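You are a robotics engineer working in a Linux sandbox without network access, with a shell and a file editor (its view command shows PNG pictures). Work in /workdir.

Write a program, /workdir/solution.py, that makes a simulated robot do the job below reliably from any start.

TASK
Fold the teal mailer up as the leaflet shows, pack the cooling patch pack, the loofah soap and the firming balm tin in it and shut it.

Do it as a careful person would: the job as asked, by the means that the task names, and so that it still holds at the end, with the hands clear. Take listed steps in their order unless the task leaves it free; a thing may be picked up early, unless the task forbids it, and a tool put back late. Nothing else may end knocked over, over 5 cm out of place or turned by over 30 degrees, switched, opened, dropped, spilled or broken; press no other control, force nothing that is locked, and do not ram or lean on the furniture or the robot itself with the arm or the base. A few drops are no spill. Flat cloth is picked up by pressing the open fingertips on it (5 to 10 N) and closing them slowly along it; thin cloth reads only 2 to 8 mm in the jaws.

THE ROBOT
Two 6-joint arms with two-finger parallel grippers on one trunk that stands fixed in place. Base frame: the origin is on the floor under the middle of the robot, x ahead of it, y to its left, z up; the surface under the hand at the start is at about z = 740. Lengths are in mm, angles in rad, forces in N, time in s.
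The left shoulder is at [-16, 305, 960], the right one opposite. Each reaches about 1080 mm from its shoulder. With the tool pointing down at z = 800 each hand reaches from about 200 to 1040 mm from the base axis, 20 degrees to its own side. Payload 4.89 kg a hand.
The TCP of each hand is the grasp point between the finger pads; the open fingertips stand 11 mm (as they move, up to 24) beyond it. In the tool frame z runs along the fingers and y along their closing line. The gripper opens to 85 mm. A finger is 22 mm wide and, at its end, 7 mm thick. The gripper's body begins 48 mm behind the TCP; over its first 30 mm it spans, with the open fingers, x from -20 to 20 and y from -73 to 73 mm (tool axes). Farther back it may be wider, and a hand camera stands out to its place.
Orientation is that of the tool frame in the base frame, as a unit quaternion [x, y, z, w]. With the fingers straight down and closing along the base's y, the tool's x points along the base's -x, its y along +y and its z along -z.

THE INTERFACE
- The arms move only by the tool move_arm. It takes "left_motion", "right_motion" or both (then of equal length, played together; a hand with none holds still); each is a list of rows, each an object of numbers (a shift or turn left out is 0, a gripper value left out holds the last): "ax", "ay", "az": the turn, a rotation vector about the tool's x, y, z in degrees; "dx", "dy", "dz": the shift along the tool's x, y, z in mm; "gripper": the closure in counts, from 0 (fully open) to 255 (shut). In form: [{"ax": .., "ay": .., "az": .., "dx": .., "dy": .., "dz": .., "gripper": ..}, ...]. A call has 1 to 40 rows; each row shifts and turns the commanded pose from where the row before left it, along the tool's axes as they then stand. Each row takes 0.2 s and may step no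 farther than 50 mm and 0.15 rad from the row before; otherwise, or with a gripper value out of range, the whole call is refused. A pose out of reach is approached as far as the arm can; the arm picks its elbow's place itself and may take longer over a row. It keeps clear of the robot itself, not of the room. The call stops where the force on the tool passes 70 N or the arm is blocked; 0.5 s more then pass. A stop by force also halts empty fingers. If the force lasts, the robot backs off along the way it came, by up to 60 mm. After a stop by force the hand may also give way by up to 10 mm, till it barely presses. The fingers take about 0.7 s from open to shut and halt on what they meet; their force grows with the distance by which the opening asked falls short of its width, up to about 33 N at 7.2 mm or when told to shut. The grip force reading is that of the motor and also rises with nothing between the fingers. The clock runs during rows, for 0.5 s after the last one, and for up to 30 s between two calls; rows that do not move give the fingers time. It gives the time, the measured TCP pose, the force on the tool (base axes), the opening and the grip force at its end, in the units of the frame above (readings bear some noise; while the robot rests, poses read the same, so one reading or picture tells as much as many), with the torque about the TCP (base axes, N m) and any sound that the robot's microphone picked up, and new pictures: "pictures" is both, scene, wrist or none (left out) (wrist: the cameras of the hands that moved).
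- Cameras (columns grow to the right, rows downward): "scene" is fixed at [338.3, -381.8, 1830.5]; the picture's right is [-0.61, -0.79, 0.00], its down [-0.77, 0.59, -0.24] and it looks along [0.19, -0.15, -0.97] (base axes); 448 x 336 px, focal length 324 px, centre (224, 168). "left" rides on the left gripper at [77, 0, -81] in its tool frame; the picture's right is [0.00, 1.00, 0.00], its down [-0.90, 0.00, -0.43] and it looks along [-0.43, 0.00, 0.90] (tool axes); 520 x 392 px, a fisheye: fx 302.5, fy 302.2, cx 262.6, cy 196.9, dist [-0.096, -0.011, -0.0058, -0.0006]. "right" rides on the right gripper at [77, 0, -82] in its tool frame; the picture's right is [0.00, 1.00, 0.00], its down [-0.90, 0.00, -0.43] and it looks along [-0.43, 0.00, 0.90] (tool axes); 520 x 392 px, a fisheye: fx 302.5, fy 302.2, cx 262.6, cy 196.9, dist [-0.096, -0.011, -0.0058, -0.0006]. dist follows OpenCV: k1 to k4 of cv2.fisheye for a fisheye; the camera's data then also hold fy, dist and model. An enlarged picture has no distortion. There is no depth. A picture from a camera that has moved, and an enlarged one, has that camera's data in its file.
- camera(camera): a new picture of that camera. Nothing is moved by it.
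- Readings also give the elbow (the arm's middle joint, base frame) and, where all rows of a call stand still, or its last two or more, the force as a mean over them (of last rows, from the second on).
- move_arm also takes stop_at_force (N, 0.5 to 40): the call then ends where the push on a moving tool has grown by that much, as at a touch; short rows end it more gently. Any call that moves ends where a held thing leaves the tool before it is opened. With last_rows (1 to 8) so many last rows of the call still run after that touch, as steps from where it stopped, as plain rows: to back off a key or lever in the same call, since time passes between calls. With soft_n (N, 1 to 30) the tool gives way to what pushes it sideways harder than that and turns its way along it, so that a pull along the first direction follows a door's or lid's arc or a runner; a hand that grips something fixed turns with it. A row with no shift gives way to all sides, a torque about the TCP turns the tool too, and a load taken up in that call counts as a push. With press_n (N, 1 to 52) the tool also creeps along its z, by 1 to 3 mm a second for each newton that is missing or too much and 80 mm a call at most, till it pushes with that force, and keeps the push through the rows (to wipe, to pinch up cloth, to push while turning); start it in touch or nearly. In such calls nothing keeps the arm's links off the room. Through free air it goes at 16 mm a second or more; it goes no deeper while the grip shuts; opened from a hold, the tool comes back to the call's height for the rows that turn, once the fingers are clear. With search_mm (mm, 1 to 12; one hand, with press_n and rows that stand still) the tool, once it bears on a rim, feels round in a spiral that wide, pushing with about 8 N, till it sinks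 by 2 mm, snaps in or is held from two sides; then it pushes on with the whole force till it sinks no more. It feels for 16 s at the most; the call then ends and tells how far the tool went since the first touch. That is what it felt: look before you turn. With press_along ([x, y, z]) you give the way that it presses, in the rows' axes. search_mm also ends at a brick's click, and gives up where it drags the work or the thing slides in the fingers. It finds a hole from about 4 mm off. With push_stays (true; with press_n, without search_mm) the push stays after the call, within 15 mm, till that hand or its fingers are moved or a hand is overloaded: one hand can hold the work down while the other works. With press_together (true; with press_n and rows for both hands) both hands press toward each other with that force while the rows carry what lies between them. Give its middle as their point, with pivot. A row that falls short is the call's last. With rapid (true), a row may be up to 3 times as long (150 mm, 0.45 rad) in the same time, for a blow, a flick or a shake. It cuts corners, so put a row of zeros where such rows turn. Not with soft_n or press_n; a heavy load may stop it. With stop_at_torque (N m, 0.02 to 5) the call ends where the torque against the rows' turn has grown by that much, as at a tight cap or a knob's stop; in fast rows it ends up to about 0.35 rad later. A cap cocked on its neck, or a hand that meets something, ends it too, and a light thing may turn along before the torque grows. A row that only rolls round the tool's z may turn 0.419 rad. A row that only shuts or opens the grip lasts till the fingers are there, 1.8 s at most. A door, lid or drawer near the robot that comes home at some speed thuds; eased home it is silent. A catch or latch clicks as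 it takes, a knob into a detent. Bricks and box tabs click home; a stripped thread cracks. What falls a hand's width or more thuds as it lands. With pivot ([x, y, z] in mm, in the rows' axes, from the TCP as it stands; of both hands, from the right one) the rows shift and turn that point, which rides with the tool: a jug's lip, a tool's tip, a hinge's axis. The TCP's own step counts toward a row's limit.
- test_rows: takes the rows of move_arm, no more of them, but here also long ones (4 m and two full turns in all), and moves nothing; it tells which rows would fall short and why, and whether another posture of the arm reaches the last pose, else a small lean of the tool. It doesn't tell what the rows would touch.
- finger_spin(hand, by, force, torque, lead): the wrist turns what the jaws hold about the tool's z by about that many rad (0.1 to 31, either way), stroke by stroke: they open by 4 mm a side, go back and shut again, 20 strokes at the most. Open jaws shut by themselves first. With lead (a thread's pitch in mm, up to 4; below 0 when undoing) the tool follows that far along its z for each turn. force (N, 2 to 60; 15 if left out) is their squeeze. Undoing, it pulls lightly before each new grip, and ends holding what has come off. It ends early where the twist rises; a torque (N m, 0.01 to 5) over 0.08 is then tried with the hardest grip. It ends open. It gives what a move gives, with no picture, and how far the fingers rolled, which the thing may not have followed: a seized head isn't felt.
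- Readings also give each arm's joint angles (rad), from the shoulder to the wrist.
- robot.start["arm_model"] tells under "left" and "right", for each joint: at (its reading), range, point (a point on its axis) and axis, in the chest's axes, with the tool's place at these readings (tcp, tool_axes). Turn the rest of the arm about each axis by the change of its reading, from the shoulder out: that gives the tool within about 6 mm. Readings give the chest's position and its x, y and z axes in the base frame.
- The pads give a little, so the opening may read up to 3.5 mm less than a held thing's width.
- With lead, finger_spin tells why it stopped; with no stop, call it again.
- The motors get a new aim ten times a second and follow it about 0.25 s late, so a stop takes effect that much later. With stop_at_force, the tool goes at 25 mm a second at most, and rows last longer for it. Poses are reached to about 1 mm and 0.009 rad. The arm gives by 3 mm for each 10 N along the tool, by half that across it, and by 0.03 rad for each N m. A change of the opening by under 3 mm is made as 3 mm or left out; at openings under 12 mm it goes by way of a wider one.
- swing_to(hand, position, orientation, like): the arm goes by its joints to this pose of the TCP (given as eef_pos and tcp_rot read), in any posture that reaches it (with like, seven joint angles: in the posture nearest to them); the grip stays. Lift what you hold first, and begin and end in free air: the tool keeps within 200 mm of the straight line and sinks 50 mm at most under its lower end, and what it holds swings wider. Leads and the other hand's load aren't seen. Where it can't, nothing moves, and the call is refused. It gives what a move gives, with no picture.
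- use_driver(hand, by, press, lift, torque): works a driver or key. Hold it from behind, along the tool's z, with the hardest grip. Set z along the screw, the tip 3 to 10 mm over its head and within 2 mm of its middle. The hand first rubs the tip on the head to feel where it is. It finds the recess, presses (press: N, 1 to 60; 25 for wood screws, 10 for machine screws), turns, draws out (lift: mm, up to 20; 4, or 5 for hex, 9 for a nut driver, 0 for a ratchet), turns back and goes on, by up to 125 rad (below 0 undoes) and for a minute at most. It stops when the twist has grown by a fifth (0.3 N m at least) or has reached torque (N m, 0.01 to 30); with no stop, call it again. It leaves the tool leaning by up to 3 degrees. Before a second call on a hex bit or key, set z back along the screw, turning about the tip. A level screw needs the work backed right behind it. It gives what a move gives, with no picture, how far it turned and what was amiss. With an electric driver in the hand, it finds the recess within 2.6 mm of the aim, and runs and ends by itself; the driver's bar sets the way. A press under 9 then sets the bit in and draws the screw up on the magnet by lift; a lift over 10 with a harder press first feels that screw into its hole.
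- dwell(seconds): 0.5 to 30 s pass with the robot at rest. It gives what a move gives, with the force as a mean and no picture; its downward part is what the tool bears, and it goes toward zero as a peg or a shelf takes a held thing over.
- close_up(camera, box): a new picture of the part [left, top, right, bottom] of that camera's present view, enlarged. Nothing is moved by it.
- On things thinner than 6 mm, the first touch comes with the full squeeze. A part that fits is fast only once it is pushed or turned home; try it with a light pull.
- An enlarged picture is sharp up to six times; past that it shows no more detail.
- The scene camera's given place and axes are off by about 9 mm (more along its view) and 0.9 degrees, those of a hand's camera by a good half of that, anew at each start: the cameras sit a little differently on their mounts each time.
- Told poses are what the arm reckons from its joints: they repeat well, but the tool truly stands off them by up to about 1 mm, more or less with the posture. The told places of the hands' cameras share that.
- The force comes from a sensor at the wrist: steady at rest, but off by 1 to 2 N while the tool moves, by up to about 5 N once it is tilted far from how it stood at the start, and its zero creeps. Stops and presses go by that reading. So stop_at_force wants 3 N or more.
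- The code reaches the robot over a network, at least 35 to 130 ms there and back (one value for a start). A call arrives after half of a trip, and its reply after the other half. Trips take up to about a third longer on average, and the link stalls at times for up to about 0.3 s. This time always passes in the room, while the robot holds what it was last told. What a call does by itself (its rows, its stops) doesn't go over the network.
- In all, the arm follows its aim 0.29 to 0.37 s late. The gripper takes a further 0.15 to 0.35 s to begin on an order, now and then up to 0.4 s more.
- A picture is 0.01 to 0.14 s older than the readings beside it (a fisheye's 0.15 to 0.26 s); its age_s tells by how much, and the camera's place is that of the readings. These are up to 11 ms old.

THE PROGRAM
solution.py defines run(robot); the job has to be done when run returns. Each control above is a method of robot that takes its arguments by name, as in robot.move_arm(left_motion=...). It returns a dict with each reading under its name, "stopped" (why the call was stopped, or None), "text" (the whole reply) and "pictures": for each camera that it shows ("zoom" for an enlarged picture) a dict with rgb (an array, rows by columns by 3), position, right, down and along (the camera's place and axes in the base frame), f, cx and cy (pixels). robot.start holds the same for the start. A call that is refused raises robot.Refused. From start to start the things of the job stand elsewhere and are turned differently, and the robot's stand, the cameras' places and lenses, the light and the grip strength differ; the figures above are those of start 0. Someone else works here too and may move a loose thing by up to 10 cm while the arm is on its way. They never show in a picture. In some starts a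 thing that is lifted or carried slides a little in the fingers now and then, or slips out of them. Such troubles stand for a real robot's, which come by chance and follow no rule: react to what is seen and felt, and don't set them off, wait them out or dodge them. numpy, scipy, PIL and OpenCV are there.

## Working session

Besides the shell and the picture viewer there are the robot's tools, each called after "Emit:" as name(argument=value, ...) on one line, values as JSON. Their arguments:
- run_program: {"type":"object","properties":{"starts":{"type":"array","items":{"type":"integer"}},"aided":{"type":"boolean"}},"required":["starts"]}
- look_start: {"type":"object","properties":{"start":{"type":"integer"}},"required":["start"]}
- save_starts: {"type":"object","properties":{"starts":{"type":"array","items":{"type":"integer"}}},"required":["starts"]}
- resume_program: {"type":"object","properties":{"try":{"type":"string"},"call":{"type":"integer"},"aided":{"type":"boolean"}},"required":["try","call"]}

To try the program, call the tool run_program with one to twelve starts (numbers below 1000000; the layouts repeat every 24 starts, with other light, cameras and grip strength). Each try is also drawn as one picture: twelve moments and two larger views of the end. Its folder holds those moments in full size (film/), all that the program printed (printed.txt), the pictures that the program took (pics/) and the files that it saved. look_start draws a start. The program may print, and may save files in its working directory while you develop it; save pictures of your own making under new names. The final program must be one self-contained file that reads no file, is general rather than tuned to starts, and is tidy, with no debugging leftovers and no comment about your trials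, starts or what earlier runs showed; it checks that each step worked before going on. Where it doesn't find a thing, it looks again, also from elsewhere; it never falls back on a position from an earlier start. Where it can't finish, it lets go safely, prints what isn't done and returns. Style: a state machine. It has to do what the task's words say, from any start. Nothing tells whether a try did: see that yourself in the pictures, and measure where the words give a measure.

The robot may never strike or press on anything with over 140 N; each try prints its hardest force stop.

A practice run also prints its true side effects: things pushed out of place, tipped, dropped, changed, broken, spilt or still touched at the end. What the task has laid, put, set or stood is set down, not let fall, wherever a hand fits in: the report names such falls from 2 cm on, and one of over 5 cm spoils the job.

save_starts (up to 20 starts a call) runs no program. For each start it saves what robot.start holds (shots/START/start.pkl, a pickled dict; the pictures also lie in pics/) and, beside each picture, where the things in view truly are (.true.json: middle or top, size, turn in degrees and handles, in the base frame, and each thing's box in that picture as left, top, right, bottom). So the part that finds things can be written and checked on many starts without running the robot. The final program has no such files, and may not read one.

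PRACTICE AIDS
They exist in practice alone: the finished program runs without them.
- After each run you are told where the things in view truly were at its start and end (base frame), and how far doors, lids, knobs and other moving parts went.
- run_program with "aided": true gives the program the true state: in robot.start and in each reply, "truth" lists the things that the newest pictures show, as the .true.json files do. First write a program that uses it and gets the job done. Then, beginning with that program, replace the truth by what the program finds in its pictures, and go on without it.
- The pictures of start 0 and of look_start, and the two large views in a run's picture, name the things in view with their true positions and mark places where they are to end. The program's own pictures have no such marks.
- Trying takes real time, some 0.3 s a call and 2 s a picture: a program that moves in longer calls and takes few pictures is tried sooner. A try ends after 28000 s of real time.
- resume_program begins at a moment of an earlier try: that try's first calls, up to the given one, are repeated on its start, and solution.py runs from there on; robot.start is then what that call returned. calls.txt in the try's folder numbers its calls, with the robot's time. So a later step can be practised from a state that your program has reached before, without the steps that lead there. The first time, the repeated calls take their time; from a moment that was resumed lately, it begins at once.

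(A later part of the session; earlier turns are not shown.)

```bash
cd /workdir && ls && wc -l src/*.py && cat build.py && cat src/a_motion.py
```

```text
__pycache__
build.py
dev
mk.sh
mont.py
ortho.py
pics
runs
shots
solution.py
src
start0
stations.pkl
tables.pkl
tools_truth.py
vt.py
  224 src/a_motion.py
   90 src/b_card.py
  337 src/c_vision.py
  107 src/d_slide.py
  221 src/e_poses.py
  597 src/f_job.py
   81 src/z_dev.py
 1657 total
#!/usr/bin/env python3
"""build.py [final] [resume RUN N] [stop STATE] [extra FILE]"""
import sys,glob,json
a=sys.argv[1:]
s=''.join(open(f).read() for f in sorted(glob.glob('/workdir/src/[a-y]_*.py')))
if 'final' not in a:
    s+=open('/workdir/src/z_dev.py').read()
    if 'resume' in a:
        run,n=a[a.index('resume')+1:][:2]
        m=[json.loads(l) for f in glob.glob(f'/workdir/runs/{run}*/**/memory.txt',recursive=True) for l in open(f)]
        m=[x for x in m if x['n']==int(n)][0]; s+=f'RESUME = {m!r}\n'; print(m['state'])
    if 'stop' in a: s+=f"STOP_AT = {a[a.index('stop')+1]!r}\n"
    if 'extra' in a: s+=open(a[a.index('extra')+1]).read()
open('/workdir/solution.py','w').write(s); compile(s,'solution.py','exec'); print(len(s.split('\n')),'lines')
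import re
from collections import Counter
from enum import Enum

import cv2
import numpy as np
from scipy.spatial.transform import Rotation

# ---------------------------------------------------------------- geometry
UP = np.array([0.0, 0.0, 1.0])
TOOL_DOWN = np.diag([-1.0, 1.0, -1.0])
TIP = 24.0                     # shut fingertips beyond the TCP
TIP_HALF = (11.0, 7.5)         # half sizes of the shut fingertips along the tool's x and y
WRIST = 266.0                  # from the shut fingertips back to the wrist
SHUT, OPEN = 0.0, 85.3


def sin(degrees):
    return np.sin(np.radians(degrees))


def cos(degrees):
    return np.cos(np.radians(degrees))


def wrap(degrees, period=360.0):
    return (degrees + period / 2) % period - period / 2


def turn(axis, degrees):
    return cv2.Rodrigues(np.radians(degrees) * np.asarray(axis, float))[0]


def attitude(lean=(0.0, 0.0), spin=0.0):
    """Tool pointing down, spun about the vertical, its back end then leaned along `lean` (degrees)."""
    return turn((-lean[1], lean[0], 0.0), 1.0) @ turn(UP, spin) @ TOOL_DOWN


def lean_and_spin(rot):
    """The inverse of attitude, as one vector."""
    back = -rot[:, 2]
    flat = np.hypot(back[0], back[1])
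    lean = back[:2] * np.degrees(np.arctan2(flat, back[2])) / max(flat, 1e-9)
    rest = turn((-lean[1], lean[0], 0.0), -1.0) @ rot @ TOOL_DOWN
    return np.array([lean[0], lean[1], np.degrees(np.arctan2(rest[1, 0], rest[0, 0]))])


def span(start, end, step):
    """Values after `start` up to `end`, at most `step` apart."""
    return np.linspace(start, end, max(1, int(np.ceil(abs(end - start) / step))) + 1)[1:]


class Frame:
    """A level frame: its origin in the base frame and the heading of its x axis."""

    def __init__(self, origin, yaw):
        self.origin = np.array(origin, float)
        self.yaw = float(yaw)
        self.rot = turn(UP, yaw)

    def point(self, *p):
        return self.origin + np.asarray(p if len(p) == 3 else p[0], float) @ self.rot.T

    def local(self, p):
        return (np.asarray(p, float) - self.origin) @ self.rot

    def pose(self, p, tool):
        return self.point(p), self.rot @ tool


def tool(lean_x=0.0, lean_y=0.0, spin=0.0):
    """An attitude in the mailer's frame. At spin 0 the jaws close along x and the camera is in front."""
    return attitude((lean_x, lean_y), spin + 90.0)


def against(point, normal, rot):
    """Where the shut fingertips' middle is when they touch a face at about `point`."""
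    normal = np.asarray(normal, float)
    return np.asarray(point, float) + normal * (np.abs(normal @ rot[:, :2]) @ TIP_HALF)


# ---------------------------------------------------------------- arms
class Setback(Exception):
    """A step did not go as it should."""


class Hand:
    """One arm. It keeps the commanded pose of the shut fingertips, from which all rows are reckoned."""

    def __init__(self, arms, name, side):
        self.arms, self.name, self.side = arms, name, side
        self.axis = np.array([60.0, -420.0 * side, 960.0])
        self.width = self.read("grip_width")
        self.sync()

    def read(self, what):
        return self.arms.last[f"{self.name}_{what}"]

    def measured(self):
        rot = Rotation.from_quat(self.read("tcp_rot")).as_matrix()
        return np.array(self.read("eef_pos")) + TIP * rot[:, 2], rot

    def force(self):
        return np.array(self.read("wrist_force"))

    def sync(self):
        self.tip, self.rot = self.measured()

    def stretch(self, tip, rot):
        """Distance from shoulder to wrist that a pose takes; the straight arm has 817."""
        wrist = tip - WRIST * rot[:, 2] - self.axis
        out = np.sqrt(max(wrist[0] ** 2 + wrist[1] ** 2 - 133.0 ** 2, 1.0))
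        heading = np.arctan2(wrist[1], wrist[0]) - np.arctan2(-133.0, out)
        tilt = np.arctan2(rot[0, 2] * np.cos(heading) + rot[1, 2] * np.sin(heading), -rot[2, 2])
        return np.hypot(out - 100.0 * np.cos(tilt), wrist[2] - 100.0 * np.sin(tilt))

    def ease(self, tip, rot):
        """The margin of a pose, in mm, to the stretched arm and to the arm folded against its own shoulder."""
        return min(795.0 - self.stretch(tip, rot), np.linalg.norm((tip - WRIST * rot[:, 2] - self.axis)[:2]) - 320.0)

    def angles(self, tip, rot):
        """Lean and spin of a pose, the spin counted so that the wrist stays within its range."""
        angles, out = lean_and_spin(rot), tip - WRIST * rot[:, 2] - self.axis
        neutral = np.degrees(np.arctan2(out[1], out[0]))
        angles[2] = neutral + wrap(angles[2] - neutral)
        return angles

    def poses(self, path, step, angle):
        """The path's waypoints (tip, attitude or None, perhaps an opening) cut into poses one row apart."""
        tip, rot, width, out = self.tip, self.rot, self.width, []
        for goal, goal_rot, *opening in path:
            a, b = self.angles(tip, rot), self.angles(goal, rot if goal_rot is None else goal_rot)
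            wider = opening[0] - width if opening else 0.0
            count = max(np.linalg.norm(goal - tip) / step, np.linalg.norm(b - a) / angle, abs(wider) / step / 1.5)
            for t in span(0, 1, 1 / max(count, 1)):
                between = a + t * (b - a)
                out.append((tip + t * (goal - tip), attitude(between[:2], between[2]), width + t * wider))
            tip, rot, width = out[-1]
        return out

    def rows(self, poses):
        rows = []
        for tip, rot, width in poses:
            shift = (tip - TIP * rot[:, 2] - self.tip + TIP * self.rot[:, 2]) @ self.rot
            twist = Rotation.from_matrix(self.rot.T @ rot).as_rotvec(degrees=True)
            rows.append(dict(zip(("dx", "dy", "dz", "ax", "ay", "az"), map(float, (*shift, *twist)))))
            rows[-1]["gripper"] = int(np.clip(round(255 * (1 - width / OPEN)), 0, 255))
            self.tip, self.rot, self.width = tip, rot, width
        return rows

    def move(self, path, width=None, **options):
        return self.arms.move({self: path}, {self: width}, **options)

    def shift(self, by, **options):
        return self.move([(self.tip + by, None)], **options)

    def set_grip(self, width, rows=5):
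        return self.move([(self.tip, None)] * rows, width)

    def touch(self, by, force=4.0, step=2.0):
        """Moves by at most `by`; tells whether the tool met something on the way."""
        stopped = self.shift(by, step=step, stop_at_force=force)
        self.sync()
        return bool(stopped)

    def pin(self, pose, force):
        """Comes down on a spot with shut fingertips, pushes on it with `force` and keeps the push."""
        self.move([(pose[0] + 70 * UP, pose[1]), (pose[0] + 6 * UP, None)], SHUT)
        self.sync()
        self.move([(self.tip, None)] * 5, press_n=force, push_stays=True,
                  press_along=[float(v) for v in -UP @ self.rot])
        self.tip[2] = self.measured()[0][2] - 0.3 * self.force()[2]

    def unpin(self, height=80.0):
        self.shift(25 * UP, step=12)
        self.sync()
        self.shift((height - 12) * UP)


class Arms:
    def __init__(self, robot):
        self.robot = robot
        self.last, self.clicks, self.moves = dict(robot.start), 0, 0
        self.left, self.right = Hand(self, "left", -1), Hand(self, "right", 1)
        self.both = (self.left, self.right)

    def on(self, side):
        return self.right if side > 0 else self.left

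    def note(self, reply):
        self.last.update(reply)
        self.clicks += reply["text"].count("click")
        return reply

    def move(self, paths, widths=None, step=40.0, angle=7.0, carrying=False, **options):
        """Plays one path for each hand together, the jaws going to `widths` at once.

        Tells whether a touch that was asked for ended it. Any other stop is a setback."""
        for hand, width in (widths or {}).items():
            hand.width = hand.width if width is None else width
        poses = {hand: hand.poses(path, step, angle) for hand, path in paths.items()}
        count, first = max(map(len, poses.values())), 0
        self.moves += 1
        while first < count:
            motions = {}
            for hand, own in poses.items():
                own = (own + own[-1:] * (count - len(own)))[first:first + 40]
                motions[hand.name + "_motion"] = hand.rows(own)
            reply = self.note(self.robot.move_arm(**motions, **options))
            stopped = reply["stopped"] or ("a pose is out of reach" if "out of reach" in reply["text"] else None)
            if not stopped:
                first += 40
                continue
            for hand in paths:
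                hand.sync()
            if "as much as was asked" in stopped:
                return True
            if carrying or "left the tool" not in stopped:
                raise Setback(stopped)
            first += int(re.search(r"row (\d+)", stopped).group(1))
        return False

    def wait(self, seconds):
        self.note(self.robot.dwell(seconds=seconds))
```

```bash
cd /workdir && cat src/f_job.py | head -420
```

```text
# ---------------------------------------------------------------- the job
class State(Enum):
    """The steps in their order: what each is for, and how often it may be entered."""
    SURVEY = "find the mailer, the table and the goods", 4
    CLEAR = "clear the way for the blank", 9
    SLIDE = "slide the blank to the table's edge", 26
    LIFT_BACK = "lift the back wall", 7
    FRONT_WALL = "fold the front wall up", 4
    BACK_WALL = "fold the back wall up", 4
    DRAG = "move the mailer clear of the table's edge", 5
    EARS = "fold the four ears in", 7
    SIDES = "roll both sides over till they lock", 7
    PACK = "pack the goods", 22
    WINGS = "fold the lid's wings in", 8
    FLAP = "bend the flap", 4
    LID = "shut the lid", 5
    DONE = "", 1


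# Where each good is set down in the box, and the x to which a finger then pushes it: the jaws fit only in the middle.
BERTHS = {"cooling patch pack": (-16, 0, -51), "firming balm tin": (14, 27, 51), "loofah soap": (3.5, -16, 3.5)}
CLEARANCE = 320.0              # from the blank's middle to what must stay out of the way


class Job:
    """Each state first looks, goes on to the next if its work is seen to be done, and else does a piece of it."""

    def __init__(self, robot):
        self.robot, self.arms = robot, Arms(robot)
        self.left, self.right = self.arms.both
        self.mounts = {name: np.zeros(6) for name in ("scene", "left", "right")}
        self.goods = goods()
        self.box = self.table = self.at_edge = self.at_work = None
        self.unsure = []           # creases that were worked on since the last look
        self.inspected = None      # the count of moves at that look
        self.locked = set()        # sides whose tabs have clicked home
        self.load = None           # the hand that holds a good, and that good

    def run(self, state=State.SURVEY):
        entries = Counter()
        while state is not State.DONE and entries[state] < state.value[1]:
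            entries[state] += 1
            try:
                state = getattr(self, state.name.lower())()
            except (Setback, self.robot.Refused) as why:
                print(f"Setback while trying to {state.value[0]}: {why}")
                self.back_off()
        self.back_off()
        undone = [later.value[0] for later in list(State)[list(State).index(state):-1]]
        print("Not done: " + "; ".join(undone) if undone else "The mailer is folded, packed and shut.")

    def back_off(self):
        """Sets down what is held, lets go and raises both hands."""
        for hand in self.arms.both:
            hand.sync()
            for step in (self.unload, self.withdraw):
                try:
                    step(hand)
                except (Setback, self.robot.Refused):
                    hand.sync()

    def unload(self, hand):
        if self.load and self.load[0] is hand:
            good, self.load = self.load[1], None
            good.place = Frame((*hand.tip[:2], TABLE_Z), good.place.yaw)
            if self.holds(hand):
                hand.touch((TABLE_Z - hand.tip[2]) * UP)

    def withdraw(self, hand):
        if hand.tip[2] < TABLE_Z + 240:
            hand.set_grip(min(OPEN, hand.read("grip_width") + 20))
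            hand.move([drawn_back((hand.tip, hand.rot), 70)], step=20)
            hand.shift((TABLE_Z + 260 - hand.tip[2]) * UP)

    # -------- looking
    def view(self, name):
        return View(name, self.arms.note(self.robot.camera(camera=name))["pictures"][name], self.mounts[name])

    def look(self, paths):
        """The views of these hands' cameras, once they have come to rest at the ends of their paths."""
        self.arms.move({hand: path + path[-1:] * 2 for hand, path in paths.items()})
        return [self.view(hand.name) for hand in paths]

    def make_way(self, hand):
        """Sends the other hand out of this one's way."""
        other = self.arms.on(-hand.side)
        if np.linalg.norm(other.tip - at_rest(other)[0]) > 20:
            other.move([at_rest(other)])

    def sight(self, hand, target, distance, swung=0.0):
        pose = easy_sighting(hand, target, distance, swung)
        return self.look({hand: [pose]}) if pose else []

    def accept(self, box):
        if box.agreeing < 40 or box.agreement < 0.6:
            raise Setback("the mailer doesn't look as it should")
        self.box = box

    def see_blank(self, views, mounts=False):
        rough = views and (find_blank(views) or find_blank(views + [self.view("scene")]))
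        if not rough:
            self.box = find_blank([self.view("scene")]) or self.box
            raise Setback("the blank isn't where it was")
        self.accept(rough.fitted(views, {}, mounts=mounts))

    def calibrate(self, hand):
        """Finds how the hand's camera truly sits, from views of the flat blank from three sides."""
        self.make_way(hand)
        views = [view for swung in (-50, 50, 0) for view in self.sight(hand, self.box.point(0, 55, 0), 330, swung)]
        self.see_blank(views, mounts=True)
        self.mounts[hand.name] = views[0].mount
        return views

    def recognise(self, views):
        """Follows the mailer's place and creases into these views."""
        doubts = {name: 12.0 if name in self.unsure else 4.0 if self.box.angles.get(name, 0) > 15 else 1.5
                  for name in CREASES}
        box = self.box.fitted(views, doubts)
        if box.agreement < 0.75 or box.agreeing < 80:
            box = max(box, self.box.searched(views).fitted(views, doubts), key=lambda fit: fit.agreeing)
        for name in self.unsure:
            other = box.scanned(views, name)
            if abs(other.angles[name] - box.angles[name]) > 8:
                box = other.fitted(views, doubts)
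        self.accept(box)
        self.unsure = []

    def inspect(self):
        """The mailer as both hands see it from their perches."""
        if self.inspected != self.arms.moves:
            self.recognise(self.look({hand: [perch(self.box, hand)] for hand in self.arms.both}))
            self.inspected = self.arms.moves
        return self.box

    def expect(self, angles):
        self.box, self.unsure = self.box.bent(angles), self.unsure + list(angles)

    def spot(self, good, views):
        """Takes a good's rough place from the view that is nearest to it."""
        seen = [(np.linalg.norm(view.position - point), point) for view in views
                for point in good.spotted(view, self.table)[:1]]
        if seen:
            good.place = Frame(min(seen, key=lambda sighted: sighted[0])[1], 0.0)
        return bool(seen)

    def search_for(self, good):
        """Looks along the table till the good is seen."""
        for x in (950, 250, 600, 1100, 100):
            target = self.table.point(x, 220, 0)
            hand = min(self.arms.both, key=lambda hand: np.linalg.norm(hand.axis - target))
            self.make_way(hand)
            hand.move([at_rest(hand)])
            if self.spot(good, self.sight(hand, target, 430)):
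                return
        raise Setback(f"the {good.name} isn't seen")

    # -------- handling the goods
    @staticmethod
    def holds(hand):
        return hand.read("grip_width") > hand.width + 1.0

    def fetch(self, hand, good):
        """Picks a good up from the table. Returns the tool's lean and the fingertips' height over the good's foot."""
        for _ in range(4):
            frame, lean, _ = grasp_of(good, hand)
            view, = self.look({hand: [(*drawn_back(frame.pose((0, 0, 10), tool(0, -lean)), 90), OPEN)]})
            patches = good.spotted(view, self.table)
            if not patches:
                self.search_for(good)
                raise Setback(f"the {good.name} wasn't where it had been seen")
            place = good.fitted(view, patches[0])
            settled = place and np.linalg.norm(place.origin - good.place.origin) < 8 and (
                good.is_round or abs(wrap(place.yaw - good.place.yaw, 180)) < 12)
            good.place = place or Frame(patches[0], good.place.yaw)
            if settled:
                break
        else:
            raise Setback(f"the {good.name} isn't seen clearly")
        frame, lean, _ = grasp_of(good, hand)
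        height = 5 + TIP_HALF[0] * sin(lean)
        grasp = frame.pose((0, 0, height), tool(0, -lean))
        hand.move([drawn_back(grasp, 60), (grasp[0] + 18 * UP, None)], good.width + 28, step=25)
        if hand.touch(-18 * UP, force=6, step=4):
            raise Setback(f"the fingers met something on their way round the {good.name}")
        hand.set_grip(good.width - 3.5)
        self.load = hand, good
        hand.shift(32 * UP, step=16, carrying=True)
        if not self.holds(hand):
            raise Setback(f"the {good.name} isn't in the jaws")
        return lean, height

    def set_down(self, hand, good, pose, opening):
        """Lowers the held good till it stands, near this pose of the hand, and lets go."""
        hand.move([(pose[0] + 12 * UP, pose[1])], step=15, carrying=True)
        hand.touch(-17 * UP)
        if not self.holds(hand):
            raise Setback(f"the {good.name} slipped from the jaws")
        self.load = None
        hand.set_grip(good.width + opening)
        hand.shift(75 * UP, step=20)

    def clearance(self, point):
        """How far a point is from where the blank has to go and from where it is worked on."""
        start, end = self.box.point(0, 55, 0), self.at_edge.point(0, 55, 0)
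        way = [start + t * (end - start) for t in span(0.3, 1, 0.1)]
        return np.linalg.norm(np.array(way + [self.at_work.origin]) - point, axis=1).min()

    def parking(self, good):
        """The hand that is to move a good out of the way, and the frame in which it sets it down."""
        def merit(choice):
            hand, point = choice
            reach = abs(flat(point - hand.axis))
            others = min(np.linalg.norm(other.place.origin - point) for other in self.goods if other is not good)
            margins = [self.clearance(point) - CLEARANCE, others - 110, reach - 340, 800 - reach, eases[hand],
                       gap_to_blank(np.array(flat(self.box.local(point)))) - 70]
            return min(*margins, 40) - np.linalg.norm(point - good.place.origin) / 40

        eases = {hand: grasp_of(good, hand)[2] + 20 for hand in self.arms.both}
        hand, point = max(((hand, self.table.point(x, depth, 0)) for hand in self.arms.both
                           for x in range(60, 1141, 30) for depth in range(70, 371, 30)), key=merit)
        return hand, Frame(point, np.angle(flat(point - hand.axis), deg=True) - 90)

    def park(self, good):
        hand, spot = self.parking(good)
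        self.make_way(hand)
        lean, height = self.fetch(hand, good)
        pose = spot.pose((0, 0, height), tool(0, -lean))
        hand.move([(pose[0] + 32 * UP, pose[1])], step=30, carrying=True)
        self.set_down(hand, good, pose, 25)
        good.place, good.parked = Frame(spot.origin, spot.yaw + 90), True

    # -------- the states: getting ready
    def survey(self):
        views = [self.view(name) for name in self.mounts]
        self.box = find_blank(views)
        self.table = self.box and find_table(views, self.box.point(0, 55, 0))
        if not self.table:
            self.arms.move({hand: [at_rest(hand)] for hand in self.arms.both})
            raise Setback("the blank or the table isn't seen")
        views = views[1:] + self.calibrate(self.right)
        near = edge_station(self.arms, self.table).point(100, -12, 0)
        views += self.look({self.right: [sighting(near, self.table.yaw, 20, 330)]})
        self.table = fit_table(self.table, views[-1:], near)
        if not self.table:
            raise Setback("the table's edge isn't seen")
        self.at_edge = edge_station(self.arms, self.table)
        self.at_work = work_station(self.arms, self.table, self.at_edge)
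        for good in self.goods:
            if not self.spot(good, views):
                self.search_for(good)
        return State.CLEAR

    def clear(self):
        for good in self.goods:
            if self.clearance(good.place.origin) < CLEARANCE and not good.parked:
                self.park(good)
                return State.CLEAR
        return State.SLIDE

    def slider(self):
        return Slider(self.arms, self.table, [good.place.origin for good in self.goods], self.at_edge)

    def slide(self):
        self.make_way(self.right)
        self.see_blank(self.sight(self.right, self.box.point(0, 55, 0), 350))
        slider = self.slider()
        miss = slider.miss(flat(self.box.origin), heading(self.box.yaw))
        push = slider.plan(self.box, 4) if miss > 7 else None
        if push is None and miss < 14:
            if not self.mounts["left"].any():
                self.calibrate(self.left)
            return State.LIFT_BACK
        if push is None:
            self.park(min(self.goods, key=lambda good: np.linalg.norm(good.place.origin - self.box.origin)))
            return State.SLIDE
        landing, way, yaws = slider.finger_path(self.box, *push)
        hand = min(self.arms.both, key=lambda hand: (not slider.in_reach(hand, way).all(), abs(way[0] - flat(hand.axis))))
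        home = flat(hand.axis) - way[len(way) // 2]
        lean = home / abs(home) * np.clip((np.abs(way - flat(hand.axis)).max() - 820) / 5, 0, 22)
        spins = yaws + 90 + 180 * np.round((np.angle(-home, deg=True) - yaws.mean() - 90) / 180)
        rots = [attitude((lean.real, lean.imag), spin) for spin in spins]
        self.make_way(hand)
        hand.move([(solid(landing, 80), rots[0]), (solid(landing, 12), None)], SHUT)
        hand.touch(-18 * UP)
        height = hand.tip[2] - TABLE_Z + 0.3
        hand.move([(solid(place, height), rot) for place, rot in zip(way, rots)], step=12)
        back = way[-1] + 5 * (way[-2] - way[-1]) / abs(way[-2] - way[-1])
        hand.move([(solid(back, height), None), (solid(back, 110), None)])
        hand.sync()
        self.box = Mailer(solid(way[-1] - heading(yaws[-1]) * slider.strokes[push[0]][0], 0), yaws[-1])
        return State.SLIDE

    # -------- the states: folding
    def lift_back(self):
        """Pressing the overhanging front wall tips the flap up; a finger goes under it and raises the back."""
        box, left, right = self.inspect(), self.left, self.right
        if box.angles["back wall"] > 25:
            return State.FRONT_WALL
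        if self.slider().miss(flat(box.origin), heading(box.yaw)) > 17:
            return State.SLIDE
        self.expect({"back wall": 39})
        press, under = on_overhang(box), behind_lid(box, 10)
        lever = -self.table.local(press[0])[1] - TIP_HALF[1]
        outside = shifted(under, box, (-100, 0, 10))
        self.arms.move({left: [shifted(outside, box, 80 * UP), outside],
                        right: [shifted(press, box, 80 * UP), shifted(press, box, 8 * UP)]}, {left: SHUT, right: SHUT})
        right.move([shifted(press, box, -(0.42 * lever + 1.5) * UP)], step=4)
        left.move([under], step=25)
        right.move([shifted(press, box, 5 * UP)], step=4)
        right.pin(on_base(box), 30)
        left.move([behind_lid(box, a) for a in (*span(10, 100, 6), *span(100, 42, 8))], step=25)
        left.move([drawn_back(behind_lid(box, 42), 70), beside(box, -1)])
        right.unpin()
        return State.LIFT_BACK

    def front_wall(self):
        box, left, right = self.inspect(), self.left, self.right
        if box.angles["front wall"] > 68:
            return State.BACK_WALL
        if self.table.local(box.origin)[1] > OVERHANG_DEPTH + 22:
            raise Setback("the front wall no longer sticks out over the table's edge")
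        now = box.angles["front wall"]
        self.expect({"front wall": 82})
        outside = shifted(under_front(box, max(now - 10, 0)), box, (0, -16, 0))
        left.move([shifted(outside, box, 100 * UP)], SHUT)
        right.pin(behind_front(box), 45)
        left.move([outside], step=25)
        left.move([under_front(box, a) for a in span(max(now - 10, 0) - 6, 144, 6)], step=8)
        self.arms.wait(7)
        left.move([under_front(box, a) for a in span(144, 66, 8)] + [(box.point(-32, -120, 100), None)], step=12)
        right.unpin()
        return State.FRONT_WALL

    def back_wall(self):
        """Bent well past upright, first by the flap and then by the wall itself, it springs back to nearly upright."""
        box, left, right = self.inspect(), self.left, self.right
        now = box.angles["back wall"]
        if now > 76:
            return State.DRAG
        self.expect({"back wall": 82})
        left.move([beside(box, -1), box.pose((-220, 120, 200), tool(-35))], SHUT)
        right.pin(on_side(box, 1, 165), 35)
        if now < 66:
            left.move([drawn_back(behind_lid(box, now - 15), 70)])
            left.move([behind_lid(box, a) for a in (*span(now - 22, 135, 7), *span(135, 58, 8))], step=25)
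        outside = shifted(behind_wall(box, 68), box, (0, 65, 0))
        left.move([shifted(outside, box, (-80, 0, 40)), outside, behind_wall(box, 68)], step=30)
        left.move([behind_wall(box, a) for a in span(68, 130, 8)] + [behind_wall(box, 149, 40.5)], step=7)
        self.arms.wait(8)
        left.move([behind_wall(box, a) for a in span(140, 76, 12)] + [outside], step=20)
        left.move([shifted(outside, box, (-180, 0, 110)), beside(box, -1)])
        right.unpin()
        return State.BACK_WALL

    def drag(self):
        box, goal, hand = self.inspect(), self.at_work, self.right
        turned, wall = wrap(goal.yaw - box.yaw), box.angles["front wall"]
        if np.linalg.norm(goal.origin - box.origin) < 18 and abs(turned) < 5:
            return State.EARS
        self.left.move([beside(box, -1)])
        grip = on_front_wall(box, 1, wall, 0, 0)
        hand.move([drawn_back(grip, 80)], 45)
        hand.move([grip], step=25)
        hand.set_grip(SHUT)
        if hand.read("grip_width") < 1.2:
            raise Setback("the front wall isn't in the jaws")
        way = [Frame(box.origin + t * (goal.origin - box.origin), box.yaw + t * turned) for t in span(0, 1, 0.25)]
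        self.arms.move({hand: [on_front_wall(frame, 1, wall, 0, 0, lift=1) for frame in way]}, step=15, angle=4)
        self.box = Mailer(goal.origin, goal.yaw, box.angles)
        hand.set_grip(35)
        hand.move([drawn_back((hand.tip, hand.rot), 80)])
        return State.DRAG

    def ears(self):
        box = self.inspect()
        for name, side in SIDES.items():
            ends = {f"{name} {end} ear": y for end, y in (("front", -1), ("back", 1))
                    if box.angles[f"{name} {end} ear"] < 55}
            if ends:
                break
        else:
            return State.SIDES
        worker, holder = self.arms.on(side), self.arms.on(-side)
        worker.move([beside(box, side)], SHUT)
        holder.pin(on_side(box, -side), 25)
        for ear, end in ends.items():
            self.expect({ear: 78})
            first = on_ear(box, side, end, 0, 16)
            worker.move([drawn_back(first, 110), first])
            worker.move([on_ear(box, side, end, a) for a in span(-10, 142, 10)], step=10)
            self.arms.wait(4)
            worker.move([on_ear(box, side, end, a) for a in span(142, 60, 16)]
                        + [drawn_back(on_ear(box, side, end, 60), 110)], step=25)
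        holder.unpin()
        return State.EARS

    def sides(self):
        box = self.inspect()
        self.locked = {name for name in self.locked if box.angles[f"{name} outer wall"] > 75}
        name = next((name for name in ("right", "left") if name not in self.locked), None)
        if name is None:
            return State.PACK
        side = SIDES[name]
        worker, holder = self.arms.on(side), self.arms.on(-side)
        self.expect({f"{name} outer wall": 90, f"{name} wall top": 90, f"{name} inner wall": 90})
        self.box = self.box.bent({"front wall": 88, "back wall": 88, f"{name} front ear": 90, f"{name} back ear": 90})
        self.roll_over(box, side, worker, holder)
        if not self.locked:
            self.square_back(box, holder)
        if self.lock(box, side, worker, holder):
            self.locked.add(name)
        worker.set_grip(30)
        worker.move([drawn_back((worker.tip, worker.rot), 110)])
        return State.SIDES

    def roll_over(self, box, side, worker, holder):
        """One hand lifts the mailer by its front wall; the other gets under a side, raises it and bends it in."""
        wall, under = box.angles["front wall"], under_side(box, side, 8)
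```

```bash
cd /workdir && sed -n 420,600p src/f_job.py; cat src/z_dev.py
```

```text
        wall, under = box.angles["front wall"], under_side(box, side, 8)
        outside, grip = shifted(under, box, (45 * side, 0, 0)), on_front_wall(box, -side, wall)
        self.arms.move({holder: [drawn_back(grip, 90)], worker: [beside(box, side), shifted(outside, box, 70 * UP), outside]},
                       {holder: 45, worker: SHUT})
        holder.move([grip], step=25)
        holder.set_grip(SHUT)
        if holder.read("grip_width") < 1.2:
            raise Setback("the front wall isn't in the jaws")
        holder.move([on_front_wall(box, -side, wall, lean=32, lift=25)], step=10, carrying=True)
        worker.move([under], step=15)
        holder.move([on_front_wall(box, -side, 88, lift=lift) for lift in (10, -4)], step=12, carrying=True)
        worker.move([under_side(box, side, a) for a in span(8, 100, 7)]
                    + [over_side(box, side, a) for a in span(15, 55, 10)], step=15)
        worker.move([astride_side(box, side, *at) for at in ((56, 84, 0), (50, 82, 66))], step=4)
        worker.move([astride_side(box, side, *at) for at in ((46, 56, 66), (46, 42, 56), (48, 33, 48), (66, 28, 30))],
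                    step=5)
        holder.set_grip(35)
        holder.move([drawn_back((holder.tip, holder.rot), 100)])

    def square_back(self, box, hand):
        """Pushes the flap forward: a back wall that leans out holds its ear up into the side's top."""
        behind = HALF_DEPTH + 205 / np.tan(np.radians(box.angles["back wall"] - 5)) + 26
        hand.move([shifted(at_flap(box, hand.side, 0, 265), box, (120 * hand.side, 0, 0)),
                   at_flap(box, hand.side, behind, 265), at_flap(box, hand.side, behind, 205)], SHUT)
        hand.move([at_flap(box, hand.side, 43, 205)], step=8)
        hand.move([at_flap(box, hand.side, y, z) for y, z in ((100, 215), (100, 265), (10, 265))])

    def lock(self, box, side, worker, holder):
        """Pinches the side's walls together and presses on its top till both tabs click into their slots."""
        def pinch():
            worker.set_grip(SHUT, rows=8)
            width = worker.read("grip_width")
            worker.set_grip(12.5, rows=7)
            return width

        self.arms.clicks, pressed = 0, False
        worker.move([astride_side(box, side, 84, 24, 12.5)], step=3)
        holder.move([shifted(pressing_top(box, side, 150), box, (-45 * side, -12, 0)), pressing_top(box, side, 85)], SHUT)
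        for z in (54, 51, 48, 45, 45, 42):
            if pinch() < 16 or self.arms.clicks:
                holder.move([pressing_top(box, side, 72), pressing_top(box, side, z)], step=3)
                pinch()
                holder.move([pressing_top(box, side, 80)], step=8)
                pressed = True
            if pressed and self.arms.clicks >= 2:
                break
        holder.move([shifted(pressing_top(box, side, 115), box, (-25 * side, -12, 0)),
                     box.pose((-100 * side, -25, 170), tool(-30 * side))])
        return self.arms.clicks >= 2

    # -------- the states: packing
    def look_inside(self, hand):
        """Finds the box and what lies in it, from above."""
        self.make_way(hand)
        view, = self.look({hand: [over_box(self.box)]})
        self.recognise([view])
        for good in self.goods:
            patches = [point for point in good.spotted(view, self.table)
                       if (np.abs(self.box.local(point)[:2]) < (SIDE_X, HALF_DEPTH)).all()]
            good.inside = bool(patches)
            if patches:
                good.place = good.fitted(view, patches[0], TABLE_Z + CARD) or Frame(patches[0], self.box.yaw + 90)

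    def pack(self):
        hand = min(self.arms.both, key=lambda hand: np.linalg.norm(hand.tip - self.box.origin) - hand.side * 20)
        self.look_inside(hand)
        for good in self.goods:
            x, y, end = BERTHS[good.name]
            if not good.inside:
                self.put_in(good, hand, x, y)
                return State.PACK
            if np.sign(end - x) * (end - self.box.local(good.place.origin)[0]) > 2.5 and good.nudges < 3:
                self.nudge(good, hand, end)
                return State.PACK
        return State.WINGS

    def put_in(self, good, looker, x, y):
        box = self.box
        here = box.local(good.place.origin)
        side = 1 if here[0] > 0 else -1
        hand = max(self.arms.both, key=lambda hand: min(grasp_of(good, hand)[2], 10) + (hand.side == side))
        looker.move([beside(box, side if hand is looker else looker.side)])
        if grasp_of(good, hand)[1] > 38 and not good.parked:
            return self.park(good)
        self.make_way(hand)
        lean, height = self.fetch(hand, good)
        rot, floor = tool(0, -lean), height + CARD
        round_lid = [(side * max(abs(here[0]), 230), here[1], height + 32)] if here[1] > -40 else []
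        way = round_lid + [(175 * side, -40, floor + 75), (x, y / 3, floor + 75)]
        hand.move([box.pose(point, rot) for point in way], step=30, carrying=True)
        hand.move([box.pose((x, y / 3, floor + 40), rot), box.pose((x, y, floor + 27), rot)], step=12, carrying=True)
        if hand.touch(-14 * UP) and hand.tip[2] > TABLE_Z + floor + 17:
            hand.move([box.pose((x, y / 3, floor + 75), rot), box.pose((175 * side, -40, floor + 75), rot),
                       box.pose((230 * side, 0, floor + 32), rot)], step=20, carrying=True)
            raise Setback(f"the {good.name} met something in the box")
        self.set_down(hand, good, box.pose((x, y, floor), rot), 4)

    def nudge(self, good, hand, end):
        """Pushes a good along the floor of the box till its middle is at x = end."""
        good.nudges += 1
        x, y, _ = self.box.local(good.place.origin)
        way, rot = np.sign(end - x), tool(0, -10)
        behind = way * (good.width / 2 + TIP_HALF[1])
        start = x - behind - 5 * way
        hand.move([self.box.pose((start, y, 85), rot)], SHUT)
        hand.move([self.box.pose((start, y, 28), rot)], step=20)
        if hand.touch(-16 * UP, step=4):
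            hand.shift(70 * UP)
            return
        hand.move([self.box.pose((end - behind + back * way, y, 12), rot) for back in (1, -3)], step=6)
        hand.shift(80 * UP)

    # -------- the states: shutting
    def wings(self):
        box = self.inspect()
        name = next((name for name in ("right", "left") if box.angles[f"{name} wing"] < 83), None)
        if name is None:
            return State.FLAP
        side, now = SIDES[name], box.angles[f"{name} wing"]
        worker, holder = self.arms.on(side), self.arms.on(-side)
        self.expect({f"{name} wing": 89})
        first, last = on_wing(box, side, 0, 18), 165 if now < 60 else 173
        worker.move([beside(box, side)], SHUT)
        holder.pin(on_wall_top(box, -side), 30)
        worker.move([drawn_back(first, 90), first])
        worker.move([on_wing(box, side, a) for a in span(-10, last, 10)], step=10)
        self.arms.wait(4)
        worker.move([on_wing(box, side, a) for a in span(last, 70, 16)] + [drawn_back(on_wing(box, side, 70), 110)],
                    step=25)
        holder.unpin()
        return State.WINGS

    def flap(self):
        """Bent only so far that it still presses on the front wall: that is what holds the lid shut."""
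        box, left = self.inspect(), self.left
        if box.angles["flap"] > 25:
            return State.LID
        self.expect({"flap": 44})
        self.right.pin(on_wall_top(box, 1), 30)
        left.move([box.pose((-130, 10, 260), tool(-10, 0, -90)), on_flap(box, 0, 0, 85)], 45)
        left.move([on_flap(box, 0, 0, 14)], step=25)
        left.set_grip(SHUT)
        left.move([on_flap(box, -18 * t, 90 * t, 14) for t in span(0, 1, 0.07)], step=15)
        self.arms.wait(3)
        left.move([on_flap(box, -18 * t, 45 + 45 * t, 14) for t in span(1, 0, 0.2)], step=15)
        left.set_grip(30)
        left.move([on_flap(box, 0, 45, 85)])
        self.right.unpin()
        return State.FLAP

    def lid(self):
        """The open jaws hold the flap bent while they bring it down behind the front wall; one finger ends it."""
        box, left = self.inspect(), self.left
        now = box.angles["lid"] + box.angles["back wall"] - 90
        if now > 86:
            return State.DONE
        self.expect({"lid": 90, "flap": 90})
        self.right.pin(on_wall_top(box, 1), 30)
        if now < 60:
            above = astride_flap(box, now, 25, now / 3, 38, 25)
            left.move([(above[0] + 45 * UP, *above[1:]), above])
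            left.move([astride_flap(box, now, a, now / 3, 38, np.interp(a, (25, 90, 105), (25, 8, 0)))
                       for a in span(25, 105, 8)], step=8)
            way = [astride_flap(box, a, np.interp(a, (0, 50, 66), (105, 112, 108)), a / 3, 35) for a in span(now, 66, 4)]
        else:
            left.move([drawn_back(on_lid(box, 68, 15, 62), 60)], 62)
            way = []
        way += [on_lid(box, 68, 15, 62), on_lid(box, 76, 5, 68), on_lid(box, 90, 0, 68), on_lid(box, 91, 0, 68, 2)]
        left.move(way, step=6, stop_at_force=20)
        self.arms.wait(3)
        left.set_grip(OPEN)
        left.unpin()
        self.right.unpin()
        return State.LID


def run(robot):
    Job(robot).run()


# ---------------------------------------------------------------- dev logging (not in the final file)
import pickle, json, traceback, time
np.set_printoptions(precision=1, suppress=True, linewidth=200)
TRUE = {'flap': 'tuck flap', 'left wing': 'left lid wing', 'right wing': 'right lid wing'}
RESUME = None
STOP_AT = None
class Counting:
    def __init__(s, robot): s._r = robot; s.n = 0; s.T = {}; s.start = robot.start; s.Refused = robot.Refused; s.take(robot.start)
    def take(s, r):
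        for t in r.get('truth') or []: s.T[t['name'].replace('teal mailer ', '')] = t
    def __getattr__(s, k):
        f = getattr(s._r, k)
        def g(**kw):
            s.n += 1; r = f(**kw); s.take(r)
            if r.get('stopped') and 'as much as was asked' not in r['stopped']: print(f'   #{s.n} STOP', r['stopped'][:110])
            for l in r.get('text', '').split('\n'):
                if any(w in l.lower() for w in ('heard', 'out of reach')): print(f'   #{s.n} TXT', l[:160])
            for h in ('left', 'right'):
                F = np.array(r.get(h + '_wrist_force', [0, 0, 0]))
                if np.linalg.norm(F[:2]) > 16 or np.linalg.norm(F) > 50: print(f'   #{s.n} FORCE', h, F)
            return r
        return g
def short(k): return ''.join(w[0] for w in k.split()).upper() + ('i' if k.endswith('wing') else '')
class DevJob(Job):
    def save(s, kind, **what):
        pickle.dump(dict(truth=dict(s.robot.T), **what), open(f'{kind}_{s.robot.n:03d}.pkl', 'wb'))
    def report(s, tag):
        b, T = s.box, s.robot.T; m = T.get('teal mailer')
        line = f"  #{s.robot.n} {tag} at {b.origin[:2]} {b.yaw:.1f} n={b.agreeing} {b.agreement:.2f}"
        if m: line += f" err {(b.origin[:2]-m['centre'][:2])@b.rot[:2,:2]} {wrap(b.yaw-m['yaw']):.1f}"
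        for k in CREASES:
            e, t = b.angles.get(k, 0), T.get(TRUE.get(k, k), {}).get('now')
            if abs(e) > 3 or abs(t or 0) > 3: line += f" {short(k)}{e:.0f}" + ('' if t is None else f"/{t:.0f}")
        print(line)
    def accept(s, box):
        old, s.box = s.box, box; s.report('see'); s.box = old
        Job.accept(s, box)
    def recognise(s, views):
        s.save('rec', views=[(v.name, v.picture, v.mount) for v in views], box=(s.box.origin, s.box.yaw, s.box.angles), unsure=s.unsure)
        Job.recognise(s, views)
    def calibrate(s, hand):
        v = Job.calibrate(s, hand); print('  mount', hand.name, np.round(s.mounts[hand.name], 2).tolist(), len(v))
        s.save('cal', views=[(w.name, w.picture, w.mount) for w in v]); return v
    def lock(s, *a):
        r = Job.lock(s, *a); print('  lock', r, s.arms.clicks); return r
    def memory(s, state):
        fr = lambda f: f and [round(float(v), 2) for v in (*f.origin, f.yaw)]
        return dict(state=state, n=s.robot.n, mounts={k: np.round(v, 3).tolist() for k, v in s.mounts.items()}, table=fr(s.table), edge=fr(s.at_edge),
                    work=fr(s.at_work), box=fr(s.box), angles=s.box and {k: round(float(v), 1) for k, v in s.box.angles.items()}, unsure=s.unsure, locked=sorted(s.locked),
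                    goods=[(fr(g.place), g.parked, g.inside, g.nudges) for g in s.goods], widths=[h.width for h in s.arms.both])
    def recall(s, m):
        s.robot.n = m['n']; s.mounts = {k: np.array(v) for k, v in m['mounts'].items()}
        s.table = Frame(m['table'][:3], m['table'][3]); s.at_edge = Mailer(m['edge'][:3], m['edge'][3]); s.at_work = Mailer(m['work'][:3], m['work'][3])
        s.box = Mailer(m['box'][:3], m['box'][3], m['angles']); s.unsure = m['unsure']; s.locked = set(m['locked'])
        for g, (p, *rest) in zip(s.goods, m['goods']): g.place = Frame(p[:3], p[3]); g.parked, g.inside, g.nudges = rest
        for h, w in zip(s.arms.both, m['widths']): h.width = w
        return State[m['state']]
def wrapped(name):
    def state(s):
        if STOP_AT == name: raise SystemExit
        print(f"#{s.robot.n} t={s.arms.last['clock']:.0f} {name}")
        open('memory.txt', 'a').write(json.dumps(s.memory(name)) + '\n')
        return getattr(Job, name.lower())(s)
    return state
for st in list(State)[:-1]: setattr(DevJob, st.name.lower(), wrapped(st.name))
_fit = Good.fitted
def good_fitted(g, view, near, floor=TABLE_Z):
    f = _fit(g, view, near, floor); t = JOB.robot.T.get(g.name)
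    JOB.save('good' + g.colour, views=[(view.name, view.picture, view.mount)], near=near, floor=floor, name=g.name)
    print(f"  #{JOB.robot.n} {g.colour}", f and (JOB.box.local(f.origin)[:2] if floor > TABLE_Z else f.origin[:2]), f and round(wrap(f.yaw - JOB.box.yaw * (floor > TABLE_Z))),
          *(['err', f.origin[:2] - t['centre'][:2], 0 if g.is_round else round(wrap(f.yaw - t['yaw'])), 'z', t['centre'][2]] if f and t else []))
    return f
Good.fitted = good_fitted
def run(robot):
    global JOB
    JOB = DevJob(Counting(robot))
    try: JOB.run(JOB.recall(RESUME) if RESUME else State.SURVEY)
    except SystemExit: pass
    print('cpu', round(time.process_time()))
```

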